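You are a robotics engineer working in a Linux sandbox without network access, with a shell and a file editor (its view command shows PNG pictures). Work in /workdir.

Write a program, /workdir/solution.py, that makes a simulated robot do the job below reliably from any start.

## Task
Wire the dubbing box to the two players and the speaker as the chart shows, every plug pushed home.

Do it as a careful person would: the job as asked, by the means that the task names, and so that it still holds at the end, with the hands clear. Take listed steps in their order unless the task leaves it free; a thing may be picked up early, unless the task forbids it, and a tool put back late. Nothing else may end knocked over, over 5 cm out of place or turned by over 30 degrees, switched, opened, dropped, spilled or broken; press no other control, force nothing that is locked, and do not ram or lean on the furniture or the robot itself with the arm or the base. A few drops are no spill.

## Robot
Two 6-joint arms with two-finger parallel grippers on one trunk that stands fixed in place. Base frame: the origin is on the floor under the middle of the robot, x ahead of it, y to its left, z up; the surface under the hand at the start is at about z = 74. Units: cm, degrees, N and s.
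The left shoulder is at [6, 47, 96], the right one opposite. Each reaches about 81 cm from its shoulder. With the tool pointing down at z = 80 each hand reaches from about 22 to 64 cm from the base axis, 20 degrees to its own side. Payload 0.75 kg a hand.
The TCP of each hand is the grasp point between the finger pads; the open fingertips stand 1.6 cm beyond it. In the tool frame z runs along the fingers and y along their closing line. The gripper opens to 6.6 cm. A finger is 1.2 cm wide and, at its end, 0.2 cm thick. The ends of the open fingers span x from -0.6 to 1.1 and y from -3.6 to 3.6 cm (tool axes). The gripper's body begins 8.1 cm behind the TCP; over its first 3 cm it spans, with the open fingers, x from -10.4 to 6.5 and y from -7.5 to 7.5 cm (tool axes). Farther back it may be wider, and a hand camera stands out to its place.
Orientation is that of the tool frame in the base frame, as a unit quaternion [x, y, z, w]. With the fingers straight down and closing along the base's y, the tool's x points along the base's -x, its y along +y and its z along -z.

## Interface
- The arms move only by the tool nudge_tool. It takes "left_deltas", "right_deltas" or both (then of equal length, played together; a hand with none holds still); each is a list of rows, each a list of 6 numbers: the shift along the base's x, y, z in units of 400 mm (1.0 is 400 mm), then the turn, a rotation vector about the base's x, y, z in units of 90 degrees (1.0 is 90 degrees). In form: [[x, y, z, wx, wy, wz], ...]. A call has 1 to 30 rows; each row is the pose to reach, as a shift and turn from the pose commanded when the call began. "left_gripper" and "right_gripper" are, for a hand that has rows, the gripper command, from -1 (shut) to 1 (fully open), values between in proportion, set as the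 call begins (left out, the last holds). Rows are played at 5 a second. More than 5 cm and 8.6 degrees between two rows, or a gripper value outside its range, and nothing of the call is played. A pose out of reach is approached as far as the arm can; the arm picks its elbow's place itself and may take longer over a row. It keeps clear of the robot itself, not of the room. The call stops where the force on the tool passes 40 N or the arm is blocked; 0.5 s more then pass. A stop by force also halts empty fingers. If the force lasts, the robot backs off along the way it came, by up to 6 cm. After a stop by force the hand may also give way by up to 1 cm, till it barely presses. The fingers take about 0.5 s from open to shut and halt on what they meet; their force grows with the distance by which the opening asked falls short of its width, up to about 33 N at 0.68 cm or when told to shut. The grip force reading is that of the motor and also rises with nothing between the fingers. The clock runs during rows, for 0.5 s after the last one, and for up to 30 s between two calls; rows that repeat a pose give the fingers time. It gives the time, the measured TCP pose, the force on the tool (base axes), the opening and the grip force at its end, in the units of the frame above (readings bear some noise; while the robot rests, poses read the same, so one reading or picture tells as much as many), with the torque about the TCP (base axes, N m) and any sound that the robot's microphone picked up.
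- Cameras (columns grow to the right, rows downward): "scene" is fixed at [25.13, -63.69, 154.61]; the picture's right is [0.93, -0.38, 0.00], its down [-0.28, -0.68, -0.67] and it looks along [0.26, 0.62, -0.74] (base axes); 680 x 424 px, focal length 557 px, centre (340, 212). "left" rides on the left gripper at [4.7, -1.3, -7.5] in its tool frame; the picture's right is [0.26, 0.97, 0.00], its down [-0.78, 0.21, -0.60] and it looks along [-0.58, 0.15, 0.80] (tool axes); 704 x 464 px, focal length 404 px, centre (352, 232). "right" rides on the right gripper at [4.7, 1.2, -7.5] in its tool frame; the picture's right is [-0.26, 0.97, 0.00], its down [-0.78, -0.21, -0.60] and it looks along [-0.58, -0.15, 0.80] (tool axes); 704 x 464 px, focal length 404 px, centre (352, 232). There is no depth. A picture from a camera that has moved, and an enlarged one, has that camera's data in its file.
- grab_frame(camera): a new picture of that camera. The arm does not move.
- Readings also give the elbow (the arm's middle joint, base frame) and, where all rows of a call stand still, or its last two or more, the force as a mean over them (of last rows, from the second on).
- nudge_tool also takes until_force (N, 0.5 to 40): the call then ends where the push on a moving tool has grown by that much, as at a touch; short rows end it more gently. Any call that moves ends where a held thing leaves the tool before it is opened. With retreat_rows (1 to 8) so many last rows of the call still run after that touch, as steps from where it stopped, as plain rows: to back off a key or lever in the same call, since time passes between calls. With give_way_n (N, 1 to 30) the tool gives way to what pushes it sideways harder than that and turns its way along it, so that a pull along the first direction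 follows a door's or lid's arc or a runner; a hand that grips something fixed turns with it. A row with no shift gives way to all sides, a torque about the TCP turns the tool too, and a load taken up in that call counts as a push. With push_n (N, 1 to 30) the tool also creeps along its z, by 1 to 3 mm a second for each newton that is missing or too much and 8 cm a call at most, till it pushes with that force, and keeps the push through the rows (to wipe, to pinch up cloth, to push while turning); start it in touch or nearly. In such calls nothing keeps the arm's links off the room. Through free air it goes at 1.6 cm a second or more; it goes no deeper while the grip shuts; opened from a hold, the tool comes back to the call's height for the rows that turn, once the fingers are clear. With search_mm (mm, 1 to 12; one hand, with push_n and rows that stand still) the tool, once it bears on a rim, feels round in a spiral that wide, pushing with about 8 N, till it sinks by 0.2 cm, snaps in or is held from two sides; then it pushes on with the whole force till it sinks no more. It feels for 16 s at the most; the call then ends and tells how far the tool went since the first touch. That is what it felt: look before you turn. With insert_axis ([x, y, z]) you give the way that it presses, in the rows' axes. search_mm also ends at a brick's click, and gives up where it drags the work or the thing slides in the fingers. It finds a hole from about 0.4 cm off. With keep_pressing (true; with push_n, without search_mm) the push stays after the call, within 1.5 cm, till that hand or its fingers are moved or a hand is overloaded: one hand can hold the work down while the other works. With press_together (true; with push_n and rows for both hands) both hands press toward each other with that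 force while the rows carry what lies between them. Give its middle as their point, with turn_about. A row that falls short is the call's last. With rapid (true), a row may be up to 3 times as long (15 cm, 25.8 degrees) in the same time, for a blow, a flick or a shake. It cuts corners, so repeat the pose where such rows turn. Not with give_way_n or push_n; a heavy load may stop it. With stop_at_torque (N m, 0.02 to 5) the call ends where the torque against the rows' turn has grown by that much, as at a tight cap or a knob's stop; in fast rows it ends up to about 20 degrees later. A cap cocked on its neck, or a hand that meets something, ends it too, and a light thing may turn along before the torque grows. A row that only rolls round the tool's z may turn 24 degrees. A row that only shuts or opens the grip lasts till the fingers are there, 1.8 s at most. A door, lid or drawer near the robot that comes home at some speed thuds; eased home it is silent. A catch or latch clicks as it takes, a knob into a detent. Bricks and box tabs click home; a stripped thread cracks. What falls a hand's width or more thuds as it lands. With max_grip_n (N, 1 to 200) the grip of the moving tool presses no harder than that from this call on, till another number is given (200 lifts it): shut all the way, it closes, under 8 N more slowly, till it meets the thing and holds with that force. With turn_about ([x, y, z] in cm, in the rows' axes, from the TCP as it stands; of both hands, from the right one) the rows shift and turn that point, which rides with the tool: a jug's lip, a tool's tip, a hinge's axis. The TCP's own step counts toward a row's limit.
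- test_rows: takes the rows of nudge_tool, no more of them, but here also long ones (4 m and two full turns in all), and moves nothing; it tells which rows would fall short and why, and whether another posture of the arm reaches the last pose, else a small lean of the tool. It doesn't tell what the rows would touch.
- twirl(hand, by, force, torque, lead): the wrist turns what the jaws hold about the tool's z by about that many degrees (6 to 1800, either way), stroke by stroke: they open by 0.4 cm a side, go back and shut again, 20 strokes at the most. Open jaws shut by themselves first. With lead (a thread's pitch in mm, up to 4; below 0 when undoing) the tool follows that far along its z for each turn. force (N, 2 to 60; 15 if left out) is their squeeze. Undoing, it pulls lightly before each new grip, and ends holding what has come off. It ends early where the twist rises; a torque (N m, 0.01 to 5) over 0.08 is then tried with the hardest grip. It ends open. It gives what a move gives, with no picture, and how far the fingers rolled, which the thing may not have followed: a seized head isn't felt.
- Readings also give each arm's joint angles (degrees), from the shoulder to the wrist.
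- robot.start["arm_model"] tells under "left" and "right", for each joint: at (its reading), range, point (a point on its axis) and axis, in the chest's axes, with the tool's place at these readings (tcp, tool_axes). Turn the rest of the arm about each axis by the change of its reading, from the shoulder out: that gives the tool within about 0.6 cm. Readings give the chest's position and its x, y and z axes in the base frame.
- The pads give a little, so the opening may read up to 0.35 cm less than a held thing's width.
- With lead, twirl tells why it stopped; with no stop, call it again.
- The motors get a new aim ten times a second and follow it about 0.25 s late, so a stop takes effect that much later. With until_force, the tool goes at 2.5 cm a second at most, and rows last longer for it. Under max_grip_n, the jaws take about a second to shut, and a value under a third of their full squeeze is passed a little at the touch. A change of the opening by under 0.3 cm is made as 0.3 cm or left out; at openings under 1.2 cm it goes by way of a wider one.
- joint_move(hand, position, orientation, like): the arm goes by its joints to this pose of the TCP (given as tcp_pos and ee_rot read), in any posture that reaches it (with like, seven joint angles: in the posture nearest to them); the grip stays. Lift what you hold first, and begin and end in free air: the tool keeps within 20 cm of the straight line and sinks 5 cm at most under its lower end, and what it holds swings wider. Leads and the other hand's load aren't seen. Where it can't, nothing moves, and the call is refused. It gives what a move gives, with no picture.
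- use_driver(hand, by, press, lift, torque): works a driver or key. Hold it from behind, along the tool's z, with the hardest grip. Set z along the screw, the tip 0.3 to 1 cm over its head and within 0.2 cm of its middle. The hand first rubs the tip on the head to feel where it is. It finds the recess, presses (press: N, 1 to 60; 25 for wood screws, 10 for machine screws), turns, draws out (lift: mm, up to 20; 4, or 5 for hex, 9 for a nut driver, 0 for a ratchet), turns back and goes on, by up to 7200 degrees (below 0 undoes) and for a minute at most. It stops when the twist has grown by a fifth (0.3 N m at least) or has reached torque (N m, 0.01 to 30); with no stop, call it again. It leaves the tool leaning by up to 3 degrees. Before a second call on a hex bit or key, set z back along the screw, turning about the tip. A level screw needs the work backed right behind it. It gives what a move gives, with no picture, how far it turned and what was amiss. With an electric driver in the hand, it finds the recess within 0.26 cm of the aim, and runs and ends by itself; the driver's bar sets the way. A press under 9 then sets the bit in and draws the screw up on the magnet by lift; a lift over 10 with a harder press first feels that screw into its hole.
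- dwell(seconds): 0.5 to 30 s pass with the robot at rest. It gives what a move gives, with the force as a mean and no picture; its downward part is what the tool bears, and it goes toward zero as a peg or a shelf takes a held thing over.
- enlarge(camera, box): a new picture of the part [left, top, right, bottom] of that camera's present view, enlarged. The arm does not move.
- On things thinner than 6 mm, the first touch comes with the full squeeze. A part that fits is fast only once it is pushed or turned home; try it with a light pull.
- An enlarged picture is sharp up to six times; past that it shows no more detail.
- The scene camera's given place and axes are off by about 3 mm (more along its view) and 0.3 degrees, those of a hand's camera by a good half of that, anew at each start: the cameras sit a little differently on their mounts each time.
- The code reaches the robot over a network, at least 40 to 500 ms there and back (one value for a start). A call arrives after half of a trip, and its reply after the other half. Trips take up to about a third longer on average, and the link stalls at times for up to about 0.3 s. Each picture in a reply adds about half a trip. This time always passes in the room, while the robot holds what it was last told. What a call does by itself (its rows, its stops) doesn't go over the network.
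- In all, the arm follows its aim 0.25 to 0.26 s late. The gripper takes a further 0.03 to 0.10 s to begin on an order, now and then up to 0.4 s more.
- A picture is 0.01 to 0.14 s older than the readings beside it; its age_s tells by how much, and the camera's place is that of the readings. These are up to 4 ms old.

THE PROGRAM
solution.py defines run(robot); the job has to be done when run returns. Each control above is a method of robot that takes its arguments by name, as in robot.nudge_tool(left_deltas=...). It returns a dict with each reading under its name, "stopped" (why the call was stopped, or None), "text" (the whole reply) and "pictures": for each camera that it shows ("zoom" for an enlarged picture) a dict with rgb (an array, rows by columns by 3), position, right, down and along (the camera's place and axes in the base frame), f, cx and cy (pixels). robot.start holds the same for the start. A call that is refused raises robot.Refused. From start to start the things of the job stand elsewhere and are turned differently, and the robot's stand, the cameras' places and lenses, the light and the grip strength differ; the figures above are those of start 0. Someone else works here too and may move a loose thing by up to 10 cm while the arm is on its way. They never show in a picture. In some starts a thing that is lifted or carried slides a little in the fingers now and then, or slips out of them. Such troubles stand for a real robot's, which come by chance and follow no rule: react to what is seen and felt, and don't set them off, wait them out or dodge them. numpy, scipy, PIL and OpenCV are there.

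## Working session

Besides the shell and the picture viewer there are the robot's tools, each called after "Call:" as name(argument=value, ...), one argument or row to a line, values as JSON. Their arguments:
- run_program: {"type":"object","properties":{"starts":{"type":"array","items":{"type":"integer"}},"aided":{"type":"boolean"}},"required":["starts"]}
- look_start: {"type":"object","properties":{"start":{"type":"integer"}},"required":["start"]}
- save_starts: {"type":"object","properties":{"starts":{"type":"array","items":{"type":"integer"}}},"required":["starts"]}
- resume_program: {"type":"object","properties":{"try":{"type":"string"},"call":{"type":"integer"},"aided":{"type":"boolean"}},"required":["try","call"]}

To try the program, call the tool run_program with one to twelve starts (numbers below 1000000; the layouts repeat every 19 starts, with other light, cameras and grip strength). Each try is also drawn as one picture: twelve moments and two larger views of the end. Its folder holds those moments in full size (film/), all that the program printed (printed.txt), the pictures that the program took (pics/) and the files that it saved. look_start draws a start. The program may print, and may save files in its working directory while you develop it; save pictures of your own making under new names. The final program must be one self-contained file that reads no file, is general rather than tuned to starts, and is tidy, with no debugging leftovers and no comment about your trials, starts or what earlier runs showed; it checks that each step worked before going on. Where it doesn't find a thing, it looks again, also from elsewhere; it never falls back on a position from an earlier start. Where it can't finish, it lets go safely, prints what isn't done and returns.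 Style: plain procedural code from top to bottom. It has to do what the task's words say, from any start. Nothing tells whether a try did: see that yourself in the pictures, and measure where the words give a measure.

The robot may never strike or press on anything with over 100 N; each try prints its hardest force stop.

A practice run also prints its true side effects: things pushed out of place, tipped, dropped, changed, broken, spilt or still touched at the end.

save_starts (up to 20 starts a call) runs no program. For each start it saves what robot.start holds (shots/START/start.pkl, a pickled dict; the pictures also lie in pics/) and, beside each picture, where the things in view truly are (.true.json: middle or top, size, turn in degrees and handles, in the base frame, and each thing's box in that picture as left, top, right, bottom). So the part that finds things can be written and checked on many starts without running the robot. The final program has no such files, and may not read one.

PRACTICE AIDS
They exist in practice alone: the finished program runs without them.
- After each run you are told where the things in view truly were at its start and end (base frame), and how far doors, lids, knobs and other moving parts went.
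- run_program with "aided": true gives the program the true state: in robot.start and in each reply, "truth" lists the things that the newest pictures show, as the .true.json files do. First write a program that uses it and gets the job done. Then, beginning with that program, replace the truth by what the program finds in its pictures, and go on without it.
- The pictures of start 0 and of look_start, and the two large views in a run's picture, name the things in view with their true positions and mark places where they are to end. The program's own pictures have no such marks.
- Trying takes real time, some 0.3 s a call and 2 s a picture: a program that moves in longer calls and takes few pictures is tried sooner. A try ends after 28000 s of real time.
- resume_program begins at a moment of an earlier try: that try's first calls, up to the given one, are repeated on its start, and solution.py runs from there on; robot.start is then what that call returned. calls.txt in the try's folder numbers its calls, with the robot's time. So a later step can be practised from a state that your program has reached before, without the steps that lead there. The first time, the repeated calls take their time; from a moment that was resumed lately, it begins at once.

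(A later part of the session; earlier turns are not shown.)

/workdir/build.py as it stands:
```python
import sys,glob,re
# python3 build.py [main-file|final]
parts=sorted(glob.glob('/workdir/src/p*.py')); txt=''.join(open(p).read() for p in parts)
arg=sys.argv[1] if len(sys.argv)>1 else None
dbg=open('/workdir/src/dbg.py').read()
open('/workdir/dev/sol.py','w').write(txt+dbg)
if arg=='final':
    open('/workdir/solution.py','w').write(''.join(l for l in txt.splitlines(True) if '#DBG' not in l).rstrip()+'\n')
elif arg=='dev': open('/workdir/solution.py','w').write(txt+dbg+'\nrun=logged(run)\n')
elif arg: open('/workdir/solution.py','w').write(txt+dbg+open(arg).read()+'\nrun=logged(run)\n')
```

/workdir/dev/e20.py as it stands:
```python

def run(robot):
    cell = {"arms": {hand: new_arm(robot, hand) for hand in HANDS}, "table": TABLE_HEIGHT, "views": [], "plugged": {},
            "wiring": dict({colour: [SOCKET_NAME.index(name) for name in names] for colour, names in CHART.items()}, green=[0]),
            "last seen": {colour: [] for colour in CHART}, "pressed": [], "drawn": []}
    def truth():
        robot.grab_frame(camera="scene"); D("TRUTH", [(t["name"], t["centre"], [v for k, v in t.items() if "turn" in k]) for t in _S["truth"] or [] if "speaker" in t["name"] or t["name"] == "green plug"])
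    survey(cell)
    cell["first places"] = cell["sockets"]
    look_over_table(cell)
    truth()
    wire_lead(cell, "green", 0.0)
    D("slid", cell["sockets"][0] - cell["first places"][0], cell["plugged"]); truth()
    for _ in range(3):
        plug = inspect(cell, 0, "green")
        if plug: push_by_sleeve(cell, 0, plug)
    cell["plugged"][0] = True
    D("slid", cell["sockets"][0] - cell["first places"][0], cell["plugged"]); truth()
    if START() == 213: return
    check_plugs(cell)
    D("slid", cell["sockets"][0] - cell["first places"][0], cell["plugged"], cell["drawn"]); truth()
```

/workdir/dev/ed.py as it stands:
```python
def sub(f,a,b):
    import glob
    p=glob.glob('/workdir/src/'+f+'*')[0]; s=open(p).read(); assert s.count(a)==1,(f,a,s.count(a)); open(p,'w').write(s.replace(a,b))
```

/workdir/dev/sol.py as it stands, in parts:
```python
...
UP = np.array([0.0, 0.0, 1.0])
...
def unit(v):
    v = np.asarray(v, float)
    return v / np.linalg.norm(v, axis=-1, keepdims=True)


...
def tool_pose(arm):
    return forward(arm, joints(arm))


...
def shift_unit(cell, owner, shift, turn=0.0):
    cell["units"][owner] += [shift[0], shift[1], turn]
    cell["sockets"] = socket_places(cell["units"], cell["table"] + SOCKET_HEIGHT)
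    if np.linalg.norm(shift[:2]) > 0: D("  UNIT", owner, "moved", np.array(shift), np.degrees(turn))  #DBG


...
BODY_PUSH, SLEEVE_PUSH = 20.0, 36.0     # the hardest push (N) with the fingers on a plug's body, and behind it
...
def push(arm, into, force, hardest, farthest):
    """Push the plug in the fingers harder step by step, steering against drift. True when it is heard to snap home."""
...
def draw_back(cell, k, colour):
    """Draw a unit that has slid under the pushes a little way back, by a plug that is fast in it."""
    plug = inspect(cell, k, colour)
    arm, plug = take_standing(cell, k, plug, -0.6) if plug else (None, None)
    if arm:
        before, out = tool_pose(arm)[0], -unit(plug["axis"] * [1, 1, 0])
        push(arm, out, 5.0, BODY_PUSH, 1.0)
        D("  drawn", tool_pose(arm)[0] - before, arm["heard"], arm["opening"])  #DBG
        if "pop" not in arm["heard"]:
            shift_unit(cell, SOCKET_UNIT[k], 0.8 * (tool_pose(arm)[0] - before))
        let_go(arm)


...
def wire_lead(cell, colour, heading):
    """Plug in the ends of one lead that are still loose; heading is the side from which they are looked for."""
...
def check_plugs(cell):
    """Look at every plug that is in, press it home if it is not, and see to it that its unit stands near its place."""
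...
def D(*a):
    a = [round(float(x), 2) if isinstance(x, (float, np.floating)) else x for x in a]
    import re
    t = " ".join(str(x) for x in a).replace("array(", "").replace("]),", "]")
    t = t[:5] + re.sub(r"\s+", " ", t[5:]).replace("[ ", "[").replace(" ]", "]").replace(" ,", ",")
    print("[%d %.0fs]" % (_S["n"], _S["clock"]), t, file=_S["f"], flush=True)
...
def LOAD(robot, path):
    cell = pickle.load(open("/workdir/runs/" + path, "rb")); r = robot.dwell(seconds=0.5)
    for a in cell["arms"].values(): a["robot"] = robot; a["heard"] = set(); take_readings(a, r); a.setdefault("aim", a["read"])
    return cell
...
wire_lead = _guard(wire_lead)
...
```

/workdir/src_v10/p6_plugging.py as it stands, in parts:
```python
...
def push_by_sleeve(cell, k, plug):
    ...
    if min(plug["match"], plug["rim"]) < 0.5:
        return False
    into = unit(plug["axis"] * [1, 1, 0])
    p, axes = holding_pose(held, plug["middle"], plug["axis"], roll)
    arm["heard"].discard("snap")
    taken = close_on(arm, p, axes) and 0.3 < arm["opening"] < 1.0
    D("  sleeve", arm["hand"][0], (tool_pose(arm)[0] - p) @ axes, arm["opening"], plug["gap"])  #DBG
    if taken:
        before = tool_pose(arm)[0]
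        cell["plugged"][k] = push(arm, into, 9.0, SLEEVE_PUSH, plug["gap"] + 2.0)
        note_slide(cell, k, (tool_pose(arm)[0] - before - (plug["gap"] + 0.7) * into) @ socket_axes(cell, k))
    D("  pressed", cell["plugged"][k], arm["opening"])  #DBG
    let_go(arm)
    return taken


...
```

```bash
cd /workdir; cat > /tmp/ed6.py <<'E'
import sys; sys.path.insert(0,'dev')
from ed import *
sub('p6','''    """Draw a unit that has slid under the pushes a little way back, by a plug that is fast in it."""''','''    """Draw a unit that has slid under the pushes a little way back by its plug; a slight lift takes weight off its feet."""''')
sub('p6','''        before, out = tool_pose(arm)[0], -unit(plug["axis"] * [1, 1, 0])
        push(arm, out, 5.0, BODY_PUSH, 1.0)
''','''        before = tool_pose(arm)[0]
        push(arm, unit(0.4 * UP - plug["axis"] * [1, 1, 0]), 5.0, BODY_PUSH, 1.0)
''')
E
python3 /tmp/ed6.py; sed -i '/START() == 213/d' dev/e20.py; python3 build.py dev/e20.py
```

```text
(no output)
```

Call:
run_program(
  starts=[194,213,272,196,232],
  aided=true,
)

```text
start 194: the program ran to its end; ended at 215 s after 148 calls; force stops 1, the hardest at 40 N; side effects: none; picture: runs/052_start194/film.png
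truly, at the start (base frame, cm): green lead middle [36.5, 5.5, 74.3]; green plug middle [31.4, 26.4, 74.6], turned 10.0 degrees; green plug middle [35.4, 27.0, 74.6], turned 10.0 degrees; white lead middle [35.8, -49.3, 74.3]; white plug middle [32.1, -35.9, 74.6], turned 8.0 degrees; white plug middle [36.2, -35.4, 74.6], turned 8.0 degrees; red lead middle [46.9, -40.1, 74.5]; red plug middle [48.0, -30.5, 74.8], turned -13.0 degrees; red plug middle [51.7, -32.0, 74.6], turned -22.0 degrees; yellow lead middle [37.4, -35.1, 74.9]; yellow plug middle [36.0, -25.4, 74.6], turned -5.0 degrees; yellow plug middle [40.0, -25.8, 74.6], turned -5.0 degrees; blue lead middle [49.6, 17.4, 74.3]; blue plug middle [50.8, 31.7, 74.6], turned 4.0 degrees; orange lead middle [46.9, -0.4, 74.3]; orange plug middle [44.5, 18.5, 74.6], turned 3.0 degrees
truly, at the end (base frame, cm): green lead middle [33.2, 16.7, 74.0]; green plug middle [57.7, 19.0, 74.9], turned 134.0 degrees; white lead middle [35.8, -49.3, 74.3]; white plug middle [32.1, -35.9, 74.6], turned 8.0 degrees; white plug middle [36.2, -35.4, 74.6], turned 8.0 degrees; red lead middle [46.9, -40.1, 74.5]; red plug middle [48.0, -30.5, 74.8], turned -13.0 degrees; red plug middle [51.7, -32.0, 74.6], turned -22.0 degrees; yellow lead middle [37.4, -35.1, 74.9]; yellow plug middle [36.0, -25.4, 74.6], turned -5.0 degrees; yellow plug middle [40.0, -25.8, 74.6], turned -5.0 degrees; blue lead middle [49.6, 17.4, 74.3]; blue plug middle [46.8, 31.4, 74.6], turned 4.0 degrees; blue plug middle [50.8, 31.7, 74.6], turned 4.0 degrees; orange lead middle [46.9, -0.4, 74.3]; orange plug middle [44.5, 18.5, 74.7], turned 3.0 degrees

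start 213: the program ran to its end; ended at 265 s after 194 calls; force stops 3, the hardest at 40 N; side effects: none; picture: runs/052_start213/film.png
truly, at the start (base frame, cm): green lead middle [36.5, 5.5, 74.3]; green plug middle [31.4, 26.4, 74.6], turned 10.0 degrees; green plug middle [35.4, 27.0, 74.6], turned 10.0 degrees; white lead middle [35.8, -49.3, 74.3]; white plug middle [32.1, -35.9, 74.6], turned 8.0 degrees; white plug middle [36.2, -35.4, 74.6], turned 8.0 degrees; red lead middle [46.9, -40.1, 74.5]; red plug middle [48.0, -30.5, 74.8], turned -13.0 degrees; red plug middle [51.7, -32.0, 74.6], turned -22.0 degrees; yellow lead middle [37.4, -35.1, 74.9]; yellow plug middle [36.0, -25.4, 74.6], turned -5.0 degrees; yellow plug middle [40.0, -25.8, 74.6], turned -5.0 degrees; blue lead middle [49.6, 17.4, 74.3]; blue plug middle [46.8, 31.4, 74.6], turned 4.0 degrees; blue plug middle [50.8, 31.7, 74.6], turned 4.0 degrees; orange lead middle [46.9, -0.4, 74.3]
truly, at the end (base frame, cm): green lead middle [33.9, 17.0, 74.3]; green plug middle [58.9, 21.0, 78.3], turned -100.0 degrees; green plug middle [35.8, 27.0, 74.7], turned -161.0 degrees; white lead middle [35.8, -49.3, 74.3]; white plug middle [32.1, -35.9, 74.6], turned 8.0 degrees; white plug middle [36.2, -35.4, 74.6], turned 8.0 degrees; red lead middle [46.9, -40.1, 74.5]; red plug middle [48.0, -30.5, 74.8], turned -13.0 degrees; red plug middle [51.7, -32.0, 74.6], turned -22.0 degrees; yellow lead middle [37.4, -35.1, 74.9]; yellow plug middle [36.0, -25.4, 74.6], turned -5.0 degrees; yellow plug middle [40.0, -25.8, 74.6], turned -5.0 degrees; blue lead middle [49.6, 17.4, 74.3]; blue plug middle [46.8, 31.4, 74.6], turned 4.0 degrees; blue plug middle [50.8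, 31.7, 74.6], turned 4.0 degrees; orange lead middle [46.9, -0.4, 74.3]

start 272: the program ran to its end; ended at 220 s after 168 calls; force stops 2, the hardest at 41 N; side effects: none; picture: runs/052_start272/film.png
truly, at the start (base frame, cm): green lead middle [28.9, -4.0, 74.0]; green plug middle [30.9, 17.3, 74.6], turned -10.0 degrees; green plug middle [34.8, 16.6, 74.6], turned -10.0 degrees; white lead middle [30.4, -49.6, 74.3]; white plug middle [29.3, -35.8, 74.6], turned -2.0 degrees; white plug middle [33.3, -36.0, 74.6], turned -2.0 degrees; red lead middle [51.8, -31.0, 74.5]; red plug middle [47.1, -22.6, 74.8], turned 23.0 degrees; red plug middle [51.0, -21.6, 74.6], turned 14.0 degrees; yellow lead middle [41.0, -43.4, 74.4]; yellow plug middle [39.7, -33.6, 74.8], turned 3.0 degrees; yellow plug middle [44.0, -34.1, 74.6], turned -8.0 degrees; blue lead middle [49.1, 11.6, 74.4]; blue plug middle [48.2, 25.8, 74.6], turned -5.0 degrees; blue plug middle [52.2, 25.5, 74.6], turned -5.0 degrees; orange lead middle [46.6, 5.4, 74.3]
truly, at the end (base frame, cm): green lead middle [31.6, 8.3, 70.7]; green plug middle [30.1, 17.7, 74.7], turned -44.0 degrees; green plug middle [58.5, 17.4, 78.2], turned -80.0 degrees; white lead middle [30.4, -49.6, 74.3]; white plug middle [29.3, -35.8, 74.6], turned -2.0 degrees; white plug middle [33.3, -36.0, 74.6], turned -2.0 degrees; red lead middle [51.8, -31.0, 74.5]; red plug middle [47.1, -22.6, 74.8], turned 23.0 degrees; red plug middle [51.0, -21.6, 74.6], turned 14.0 degrees; yellow lead middle [41.0, -43.4, 74.4]; yellow plug middle [39.7, -33.6, 74.8], turned 3.0 degrees; yellow plug middle [44.0, -34.1, 74.6], turned -8.0 degrees; blue lead middle [49.1, 11.6, 74.4]; blue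 plug middle [48.3, 25.8, 74.7], turned -5.0 degrees; blue plug middle [52.3, 25.5, 74.7], turned -5.0 degrees; orange lead middle [46.6, 5.4, 74.3]

start 196: the program ran to its end; ended at 299 s after 185 calls; force stops 2, the hardest at 41 N; side effects: none; picture: runs/052_start196/film.png
truly, at the start (base frame, cm): green lead middle [28.9, -4.0, 74.0]; green plug middle [30.8, 17.3, 74.6], turned -10.0 degrees; green plug middle [34.8, 16.6, 74.6], turned -10.0 degrees; white lead middle [30.4, -49.6, 74.3]; white plug middle [29.3, -35.8, 74.6], turned -2.0 degrees; white plug middle [33.3, -35.9, 74.6], turned -2.0 degrees; red lead middle [51.8, -31.0, 74.5]; red plug middle [47.1, -22.6, 74.8], turned 23.0 degrees; red plug middle [51.0, -21.6, 74.6], turned 14.0 degrees; yellow lead middle [41.0, -43.3, 74.4]; yellow plug middle [39.8, -33.6, 74.8], turned 3.0 degrees; yellow plug middle [44.0, -34.1, 74.6], turned -8.0 degrees; blue lead middle [49.0, 11.6, 74.4]; blue plug middle [48.2, 25.9, 74.6], turned -5.0 degrees; blue plug middle [52.2, 25.5, 74.6], turned -5.0 degrees; orange lead middle [46.6, 5.4, 74.3]
truly, at the end (base frame, cm): green lead middle [31.5, 8.0, 70.7]; green plug middle [58.5, 16.9, 78.2], turned -79.0 degrees; white lead middle [30.4, -49.6, 74.3]; white plug middle [29.3, -35.8, 74.6], turned -2.0 degrees; white plug middle [33.3, -35.9, 74.6], turned -2.0 degrees; red lead middle [51.8, -31.0, 74.5]; red plug middle [47.1, -22.6, 74.8], turned 23.0 degrees; red plug middle [51.0, -21.6, 74.6], turned 14.0 degrees; yellow lead middle [41.0, -43.3, 74.4]; yellow plug middle [39.8, -33.6, 74.8], turned 3.0 degrees; yellow plug middle [44.0, -34.1, 74.6], turned -8.0 degrees; blue lead middle [49.0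, 11.6, 74.4]; blue plug middle [52.2, 25.5, 74.6], turned -5.0 degrees; orange lead middle [46.6, 5.4, 74.3]; monitor speaker middle [67.6, 20.4, 82.5], turned -78.0 degrees; tape player middle [69.5, 0.5, 79.5], turned -90.0 degrees

start 232: the program ran to its end; ended at 303 s after 203 calls; force stops 3, the hardest at 44 N; side effects: none; picture: runs/052_start232/film.png
truly, at the start (base frame, cm): green lead middle [36.5, 5.5, 74.3]; green plug middle [31.4, 26.4, 74.6], turned 10.0 degrees; green plug middle [35.4, 27.0, 74.6], turned 10.0 degrees; white lead middle [35.8, -49.3, 74.3]; white plug middle [32.1, -35.9, 74.6], turned 8.0 degrees; white plug middle [36.2, -35.4, 74.6], turned 8.0 degrees; red lead middle [46.9, -40.1, 74.5]; red plug middle [48.0, -30.5, 74.8], turned -13.0 degrees; red plug middle [51.7, -32.0, 74.6], turned -22.0 degrees; yellow lead middle [37.4, -35.1, 74.9]; yellow plug middle [36.0, -25.4, 74.6], turned -5.0 degrees; yellow plug middle [40.0, -25.8, 74.6], turned -5.0 degrees; blue lead middle [49.6, 17.4, 74.3]; blue plug middle [46.8, 31.4, 74.6], turned 4.0 degrees; blue plug middle [50.8, 31.7, 74.6], turned 4.0 degrees; orange lead middle [46.9, -0.4, 74.3]
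truly, at the end (base frame, cm): green lead middle [33.8, 16.9, 74.3]; green plug middle [58.7, 20.2, 78.2], turned -166.0 degrees; green plug middle [35.8, 27.0, 74.7], turned -160.0 degrees; white lead middle [35.8, -49.3, 74.3]; white plug middle [32.1, -35.9, 74.6], turned 8.0 degrees; white plug middle [36.2, -35.4, 74.6], turned 8.0 degrees; red lead middle [46.9, -40.1, 74.5]; red plug middle [48.0, -30.5, 74.8], turned -13.0 degrees; red plug middle [51.7, -32.0, 74.6], turned -22.0 degrees; yellow lead middle [37.4, -35.1, 74.9]; yellow plug middle [36.0, -25.4, 74.6], turned -5.0 degrees; yellow plug middle [40.0, -25.8, 74.6], turned -5.0 degrees; blue lead middle [49.6, 17.4, 74.3]; blue plug middle [46.8, 31.4, 74.6], turned 4.0 degrees; blue plug middle [50.8, 31.7, 74.6], turned 4.0 degrees; orange lead middle [46.9, -0.4, 74.3]
```

```bash
cd /workdir && for s in 194 213 232; do echo == $s; awk '/slid/{n++} n>=2' runs/052_start$s/dbg.txt | grep -v "down\|TRUTH" | cut -c1-130 | head -24; done; for s in 272 196; do grep "drawn\|slid" runs/052_start$s/dbg.txt | cut -c1-100; done
```

```text
== 194
[126 188s] slid [5.26 1.24 0.] {0: True}
[129 190s]   inspect speaker INPUT True empty [] gap 0.03 match 1.0 rim 0.97 [0. 0.15 -0.16] [1. -0.05 0.02]
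[131 192s]   inspect speaker INPUT True empty [] gap 0.03 match 1.0 rim 0.97 [-0.01 0.16 -0.19] [1. -0.05 0.01]
[133 195s]   above 0.13 1.0 0.98 0.0 8.56
[137 201s]   sleeve l [0.3 -0.07 0.1] 1.15 0.13
[138 202s]     push 5.0 [0.03 -0.02 0.08] [-10.39 2.94 -7.] 1.15 [0. 0.] [0. -0. -0.]
[139 204s]     push 8.0 [0.15 -0.01 0.1] [-13.88 3.86 -8.3] 1.15 [-0.17 -0.47] [-0. -0. 0.]
[140 205s]     push 11.0 [0.34 -0. 0.07] [-16.48 5.17 -8.5] 1.15 [-0.27 -0.74] [-0. -1. 0.]
[141 206s]     push 14.0 [0.89 0.01 0.09] [-10.59 2.84 -5.] 1.15 [-0.3 -0.29] [-0. -0. 0.]
[142 208s]    !! left ['heard: pop'] [56.74 19.29 78.62]
[142 208s]     push 14.0 [2.25 1.99 0.23] [-5.19 3.42 -5.] 1.15 [-0.25 1.54] [-1. -0. -2.]
[143 209s]   drawn [-2.2 -1.99 0.24] {'pop'} 1.15
[147 214s]   inspect speaker INPUT True empty [0] gap 0.38 match 0.12 rim 0.26 [-0.61 -0.39 -0.01] [1. 0.06 -0.]
[147 214s] slid [5.26 1.24 0.] {} [np.int64(0)]
== 213
[171 238s] slid [5.29 1.14 0.] {0: True}
[174 240s]   inspect speaker INPUT True empty [] gap -0.05 match 1.0 rim 0.99 [0.05 0.32 -0.16] [1. -0.05 0.04]
[176 242s]   inspect speaker INPUT True empty [] gap -0.02 match 1.0 rim 0.98 [0.01 0.34 -0.18] [1. -0.05 0.04]
[178 245s]   above 0.05 1.0 0.98 0.0 8.48
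[183 252s]   sleeve l [0.12 -0.09 0.08] 1.15 0.05
[184 253s]     push 5.0 [0.06 0.02 0.06] [-14.39 5.02 -8.9] 1.15 [0. 0.] [-0. -0. 0.]
[185 254s]     push 8.0 [0.17 -0.01 0.09] [-16.49 4.83 -8.9] 1.15 [0.15 -0.25] [-0. -0. 0.]
[186 256s]     push 11.0 [0.47 -0.07 0.09] [-16.39 5.73 -8.4] 1.15 [0.06 -0.39] [-0. -0. 0.]
[187 257s]     push 11.0 [0.69 -0.06 0.1] [-13.79 3.52 -8.7] 1.15 [-0.51 0.29] [-0. 0. 1.]
[188 258s]     push 14.0 [1.06 0.05 0.09] [-16.7 3.03 -11.7] 1.15 [-1.01 1.52] [-1. 0. 1.]
[189 259s]   drawn [-1.08 -0.04 0.08] set() 1.15
[189 259s]   UNIT 0 moved [-0.87 -0.03 0.06] 0.0
[193 264s]   inspect speaker INPUT True empty [] gap -0.05 match 1.0 rim 0.98 [-0.15 0.39 -0.14] [1. -0.05 0.01]
[193 264s] slid [4.42 1.11 0.] {0: True} [np.int64(0)]
== 232
[179 272s] slid [5.33 0.63 0.] {0: True}
[182 274s]   inspect speaker INPUT True empty [] gap 0.05 match 1.0 rim 0.96 [-0.08 0.04 -0.25] [1. -0.06 0.03]
[184 276s]   inspect speaker INPUT True empty [] gap 0.05 match 1.0 rim 0.96 [-0.04 0.06 -0.25] [1. -0.06 0.03]
[186 279s]   above 0.15 1.0 0.96 0.0 8.68
[191 287s]   sleeve l [0.33 -0.2 0.05] 1.12 0.15
[192 288s]     push 5.0 [0.07 -0.01 0.02] [-16.17 6.74 -9.2] 1.12 [0. 0.] [-0. -0. 0.]
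[193 290s]     push 8.0 [0.16 -0.04 0.05] [-14.04 3.96 -8.9] 1.12 [-0.1 0.07] [-0. -0. 1.]
[194 291s]     push 11.0 [0.35 -0.07 0.05] [-15.33 3.25 -9.4] 1.12 [-0.43 0.19] [-0. -0. 1.]
[195 293s]     push 14.0 [0.58 -0.04 0.08] [-14.73 2.56 -8.3] 1.12 [-0.99 0.83] [-0. 0. 1.]
[196 294s]     push 14.0 [0.94 0.11 0.11] [-14.94 3.75 -11.6] 1.12 [-1.29 1.9] [-0. 0. 1.]
[197 295s]     push 14.0 [1.28 0.23 0.1] [-14.43 3.46 -11.9] 1.12 [-0.46 2.8] [-0. 0. 1.]
[198 296s]   drawn [-1.3 -0.18 0.08] set() 1.12
[198 296s]   UNIT 0 moved [-1.04 -0.15 0.06] 0.0
[202 302s]   inspect speaker INPUT True empty [] gap 0.03 match 1.0 rim 0.96 [-0.29 0.08 -0.19] [1. -0.04 0.]
[202 302s] slid [4.29 0.48 0.] {0: True} [np.int64(0)]
[92 133s] slid [0. 0. 0.] {0: True}
[145 195s] slid [3.57 3. 0.] {0: True}
[163 215s]   drawn [-1.11 -0.38 0.09] set() 1.17
[167 220s] slid [2.68 2.7 0.] {0: True} [np.int64(0)]
[104 181s] slid [4.13 2.93 0.] {0: True}
[163 268s] slid [4.13 2.93 0.] {0: True}
[180 292s]   drawn [-1.14 -0.57 0.09] set() 1.11
[184 297s] slid [3.21 2.48 0.] {0: True} [np.int64(0)]
```

```bash
cd /workdir; cat >> dev/e20.py <<'E'
    for arm in cell["arms"].values(): arm["heard"].clear()
    wire_lead(cell, "green", 0.0)
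    check_plugs(cell)
    D("slid", cell["sockets"][0] - cell["first places"][0], cell["plugged"], cell["pressed"]); truth()
E
python3 build.py dev/e20.py
```

```text
(no output)
```

Call:
run_program(
  starts=[194],
)

```text
start 194: the program ran to its end; ended at 225 s after 157 calls; force stops 1, the hardest at 40 N; side effects: none; picture: runs/053_start194/film.png
truly, at the start (base frame, cm): green lead middle [36.5, 5.5, 74.3]; green plug middle [31.4, 26.4, 74.6], turned 10.0 degrees; green plug middle [35.4, 27.0, 74.6], turned 10.0 degrees; white lead middle [35.8, -49.3, 74.3]; white plug middle [32.1, -35.9, 74.6], turned 8.0 degrees; white plug middle [36.2, -35.4, 74.6], turned 8.0 degrees; red lead middle [46.9, -40.1, 74.5]; red plug middle [48.0, -30.5, 74.8], turned -13.0 degrees; red plug middle [51.7, -32.0, 74.6], turned -22.0 degrees; yellow lead middle [37.4, -35.1, 74.9]; yellow plug middle [36.0, -25.4, 74.6], turned -5.0 degrees; yellow plug middle [40.0, -25.8, 74.6], turned -5.0 degrees; blue lead middle [49.6, 17.4, 74.3]; blue plug middle [50.8, 31.7, 74.6], turned 4.0 degrees; orange lead middle [46.9, -0.4, 74.3]; orange plug middle [44.5, 18.5, 74.6], turned 3.0 degrees
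truly, at the end (base frame, cm): green lead middle [33.9, 17.2, 74.2]; green plug middle [58.7, 21.0, 78.2], turned -93.0 degrees; white lead middle [35.8, -49.3, 74.3]; white plug middle [32.1, -35.9, 74.6], turned 8.0 degrees; white plug middle [36.2, -35.4, 74.6], turned 8.0 degrees; red lead middle [46.9, -40.1, 74.5]; red plug middle [48.0, -30.5, 74.8], turned -13.0 degrees; red plug middle [51.7, -32.0, 74.6], turned -22.0 degrees; yellow lead middle [37.4, -35.1, 74.9]; yellow plug middle [36.0, -25.4, 74.6], turned -5.0 degrees; yellow plug middle [40.0, -25.8, 74.6], turned -5.0 degrees; blue lead middle [49.6, 17.4, 74.3]; blue plug middle [46.9, 31.4, 74.7], turned 5.0 degrees; blue plug middle [50.8, 31.7, 74.6], turned 4.0 degrees; orange lead middle [46.9, -0.4, 74.3]; orange plug middle [44.5, 18.5, 74.7], turned 3.0 degrees
```

```bash
cd /workdir && c=$(ls runs/052_start194 | grep cell_ | sort -t_ -k2 -n | tail -1); cat > dev/e21.py <<E

def run(robot):
    cell = LOAD(robot, "052_start194/$c")
    for arm in cell["arms"].values(): arm["aim"] = arm["read"]
    cell["arms"]["left"]["parked"] = False
    shift_unit(cell, 0, [5.26, 1.24, 0]); cell["plugged"] = {}; cell["drawn"] = [0]
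    wire_lead(cell, "green", 0.0)
    check_plugs(cell)
    D("END", cell["plugged"], cell["pressed"])
E
python3 build.py dev/e21.py; tail -2 runs/052_start194/calls.txt
```

```text
147 214.2 s grab_frame
148 214.8 s grab_frame
```

Call:
resume_program(
  try="052_start194",
  call=148,
)

```text
start 194: the program ran to its end; ended at 313 s after 54 calls; force stops 1, the hardest at 40 N; side effects: none; picture: runs/054_start194/film.png
truly, at the start (base frame, cm): green lead middle [36.5, 5.5, 74.3]; green plug middle [31.4, 26.4, 74.6], turned 10.0 degrees; green plug middle [35.4, 27.0, 74.6], turned 10.0 degrees; white lead middle [35.8, -49.3, 74.3]; white plug middle [32.1, -35.9, 74.6], turned 8.0 degrees; white plug middle [36.2, -35.4, 74.6], turned 8.0 degrees; red lead middle [46.9, -40.1, 74.5]; red plug middle [48.0, -30.5, 74.8], turned -13.0 degrees; red plug middle [51.7, -32.0, 74.6], turned -22.0 degrees; yellow lead middle [37.4, -35.1, 74.9]; yellow plug middle [36.0, -25.4, 74.6], turned -5.0 degrees; yellow plug middle [40.0, -25.8, 74.6], turned -5.0 degrees; blue lead middle [49.6, 17.4, 74.3]; blue plug middle [50.8, 31.7, 74.6], turned 4.0 degrees; orange lead middle [46.9, -0.4, 74.3]; orange plug middle [44.5, 18.5, 74.6], turned 3.0 degrees
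truly, at the end (base frame, cm): green lead middle [41.0, 15.9, 74.8]; green plug middle [60.0, 20.8, 78.2], turned -89.0 degrees; white lead middle [35.8, -49.3, 74.3]; white plug middle [32.1, -35.9, 74.6], turned 8.0 degrees; white plug middle [36.2, -35.4, 74.6], turned 8.0 degrees; red lead middle [46.9, -40.1, 74.5]; red plug middle [48.0, -30.5, 74.8], turned -13.0 degrees; red plug middle [51.7, -32.0, 74.6], turned -22.0 degrees; yellow lead middle [37.4, -35.1, 74.9]; yellow plug middle [36.0, -25.4, 74.6], turned -5.0 degrees; yellow plug middle [40.0, -25.8, 74.6], turned -5.0 degrees; blue lead middle [49.6, 17.4, 74.3]; blue plug middle [46.8, 31.4, 74.6], turned 4.0 degrees; blue plug middle [50.8, 31.7, 74.6], turned 4.0 degrees; orange lead middle [47.0, -0.4, 74.3]; orange plug middle [44.5, 18.5, 74.7], turned 3.0 degrees
```

```bash
cd /workdir && python3 build.py dev && rm -rf src_v11 && cp -r src src_v11
```

```text
(no output)
```

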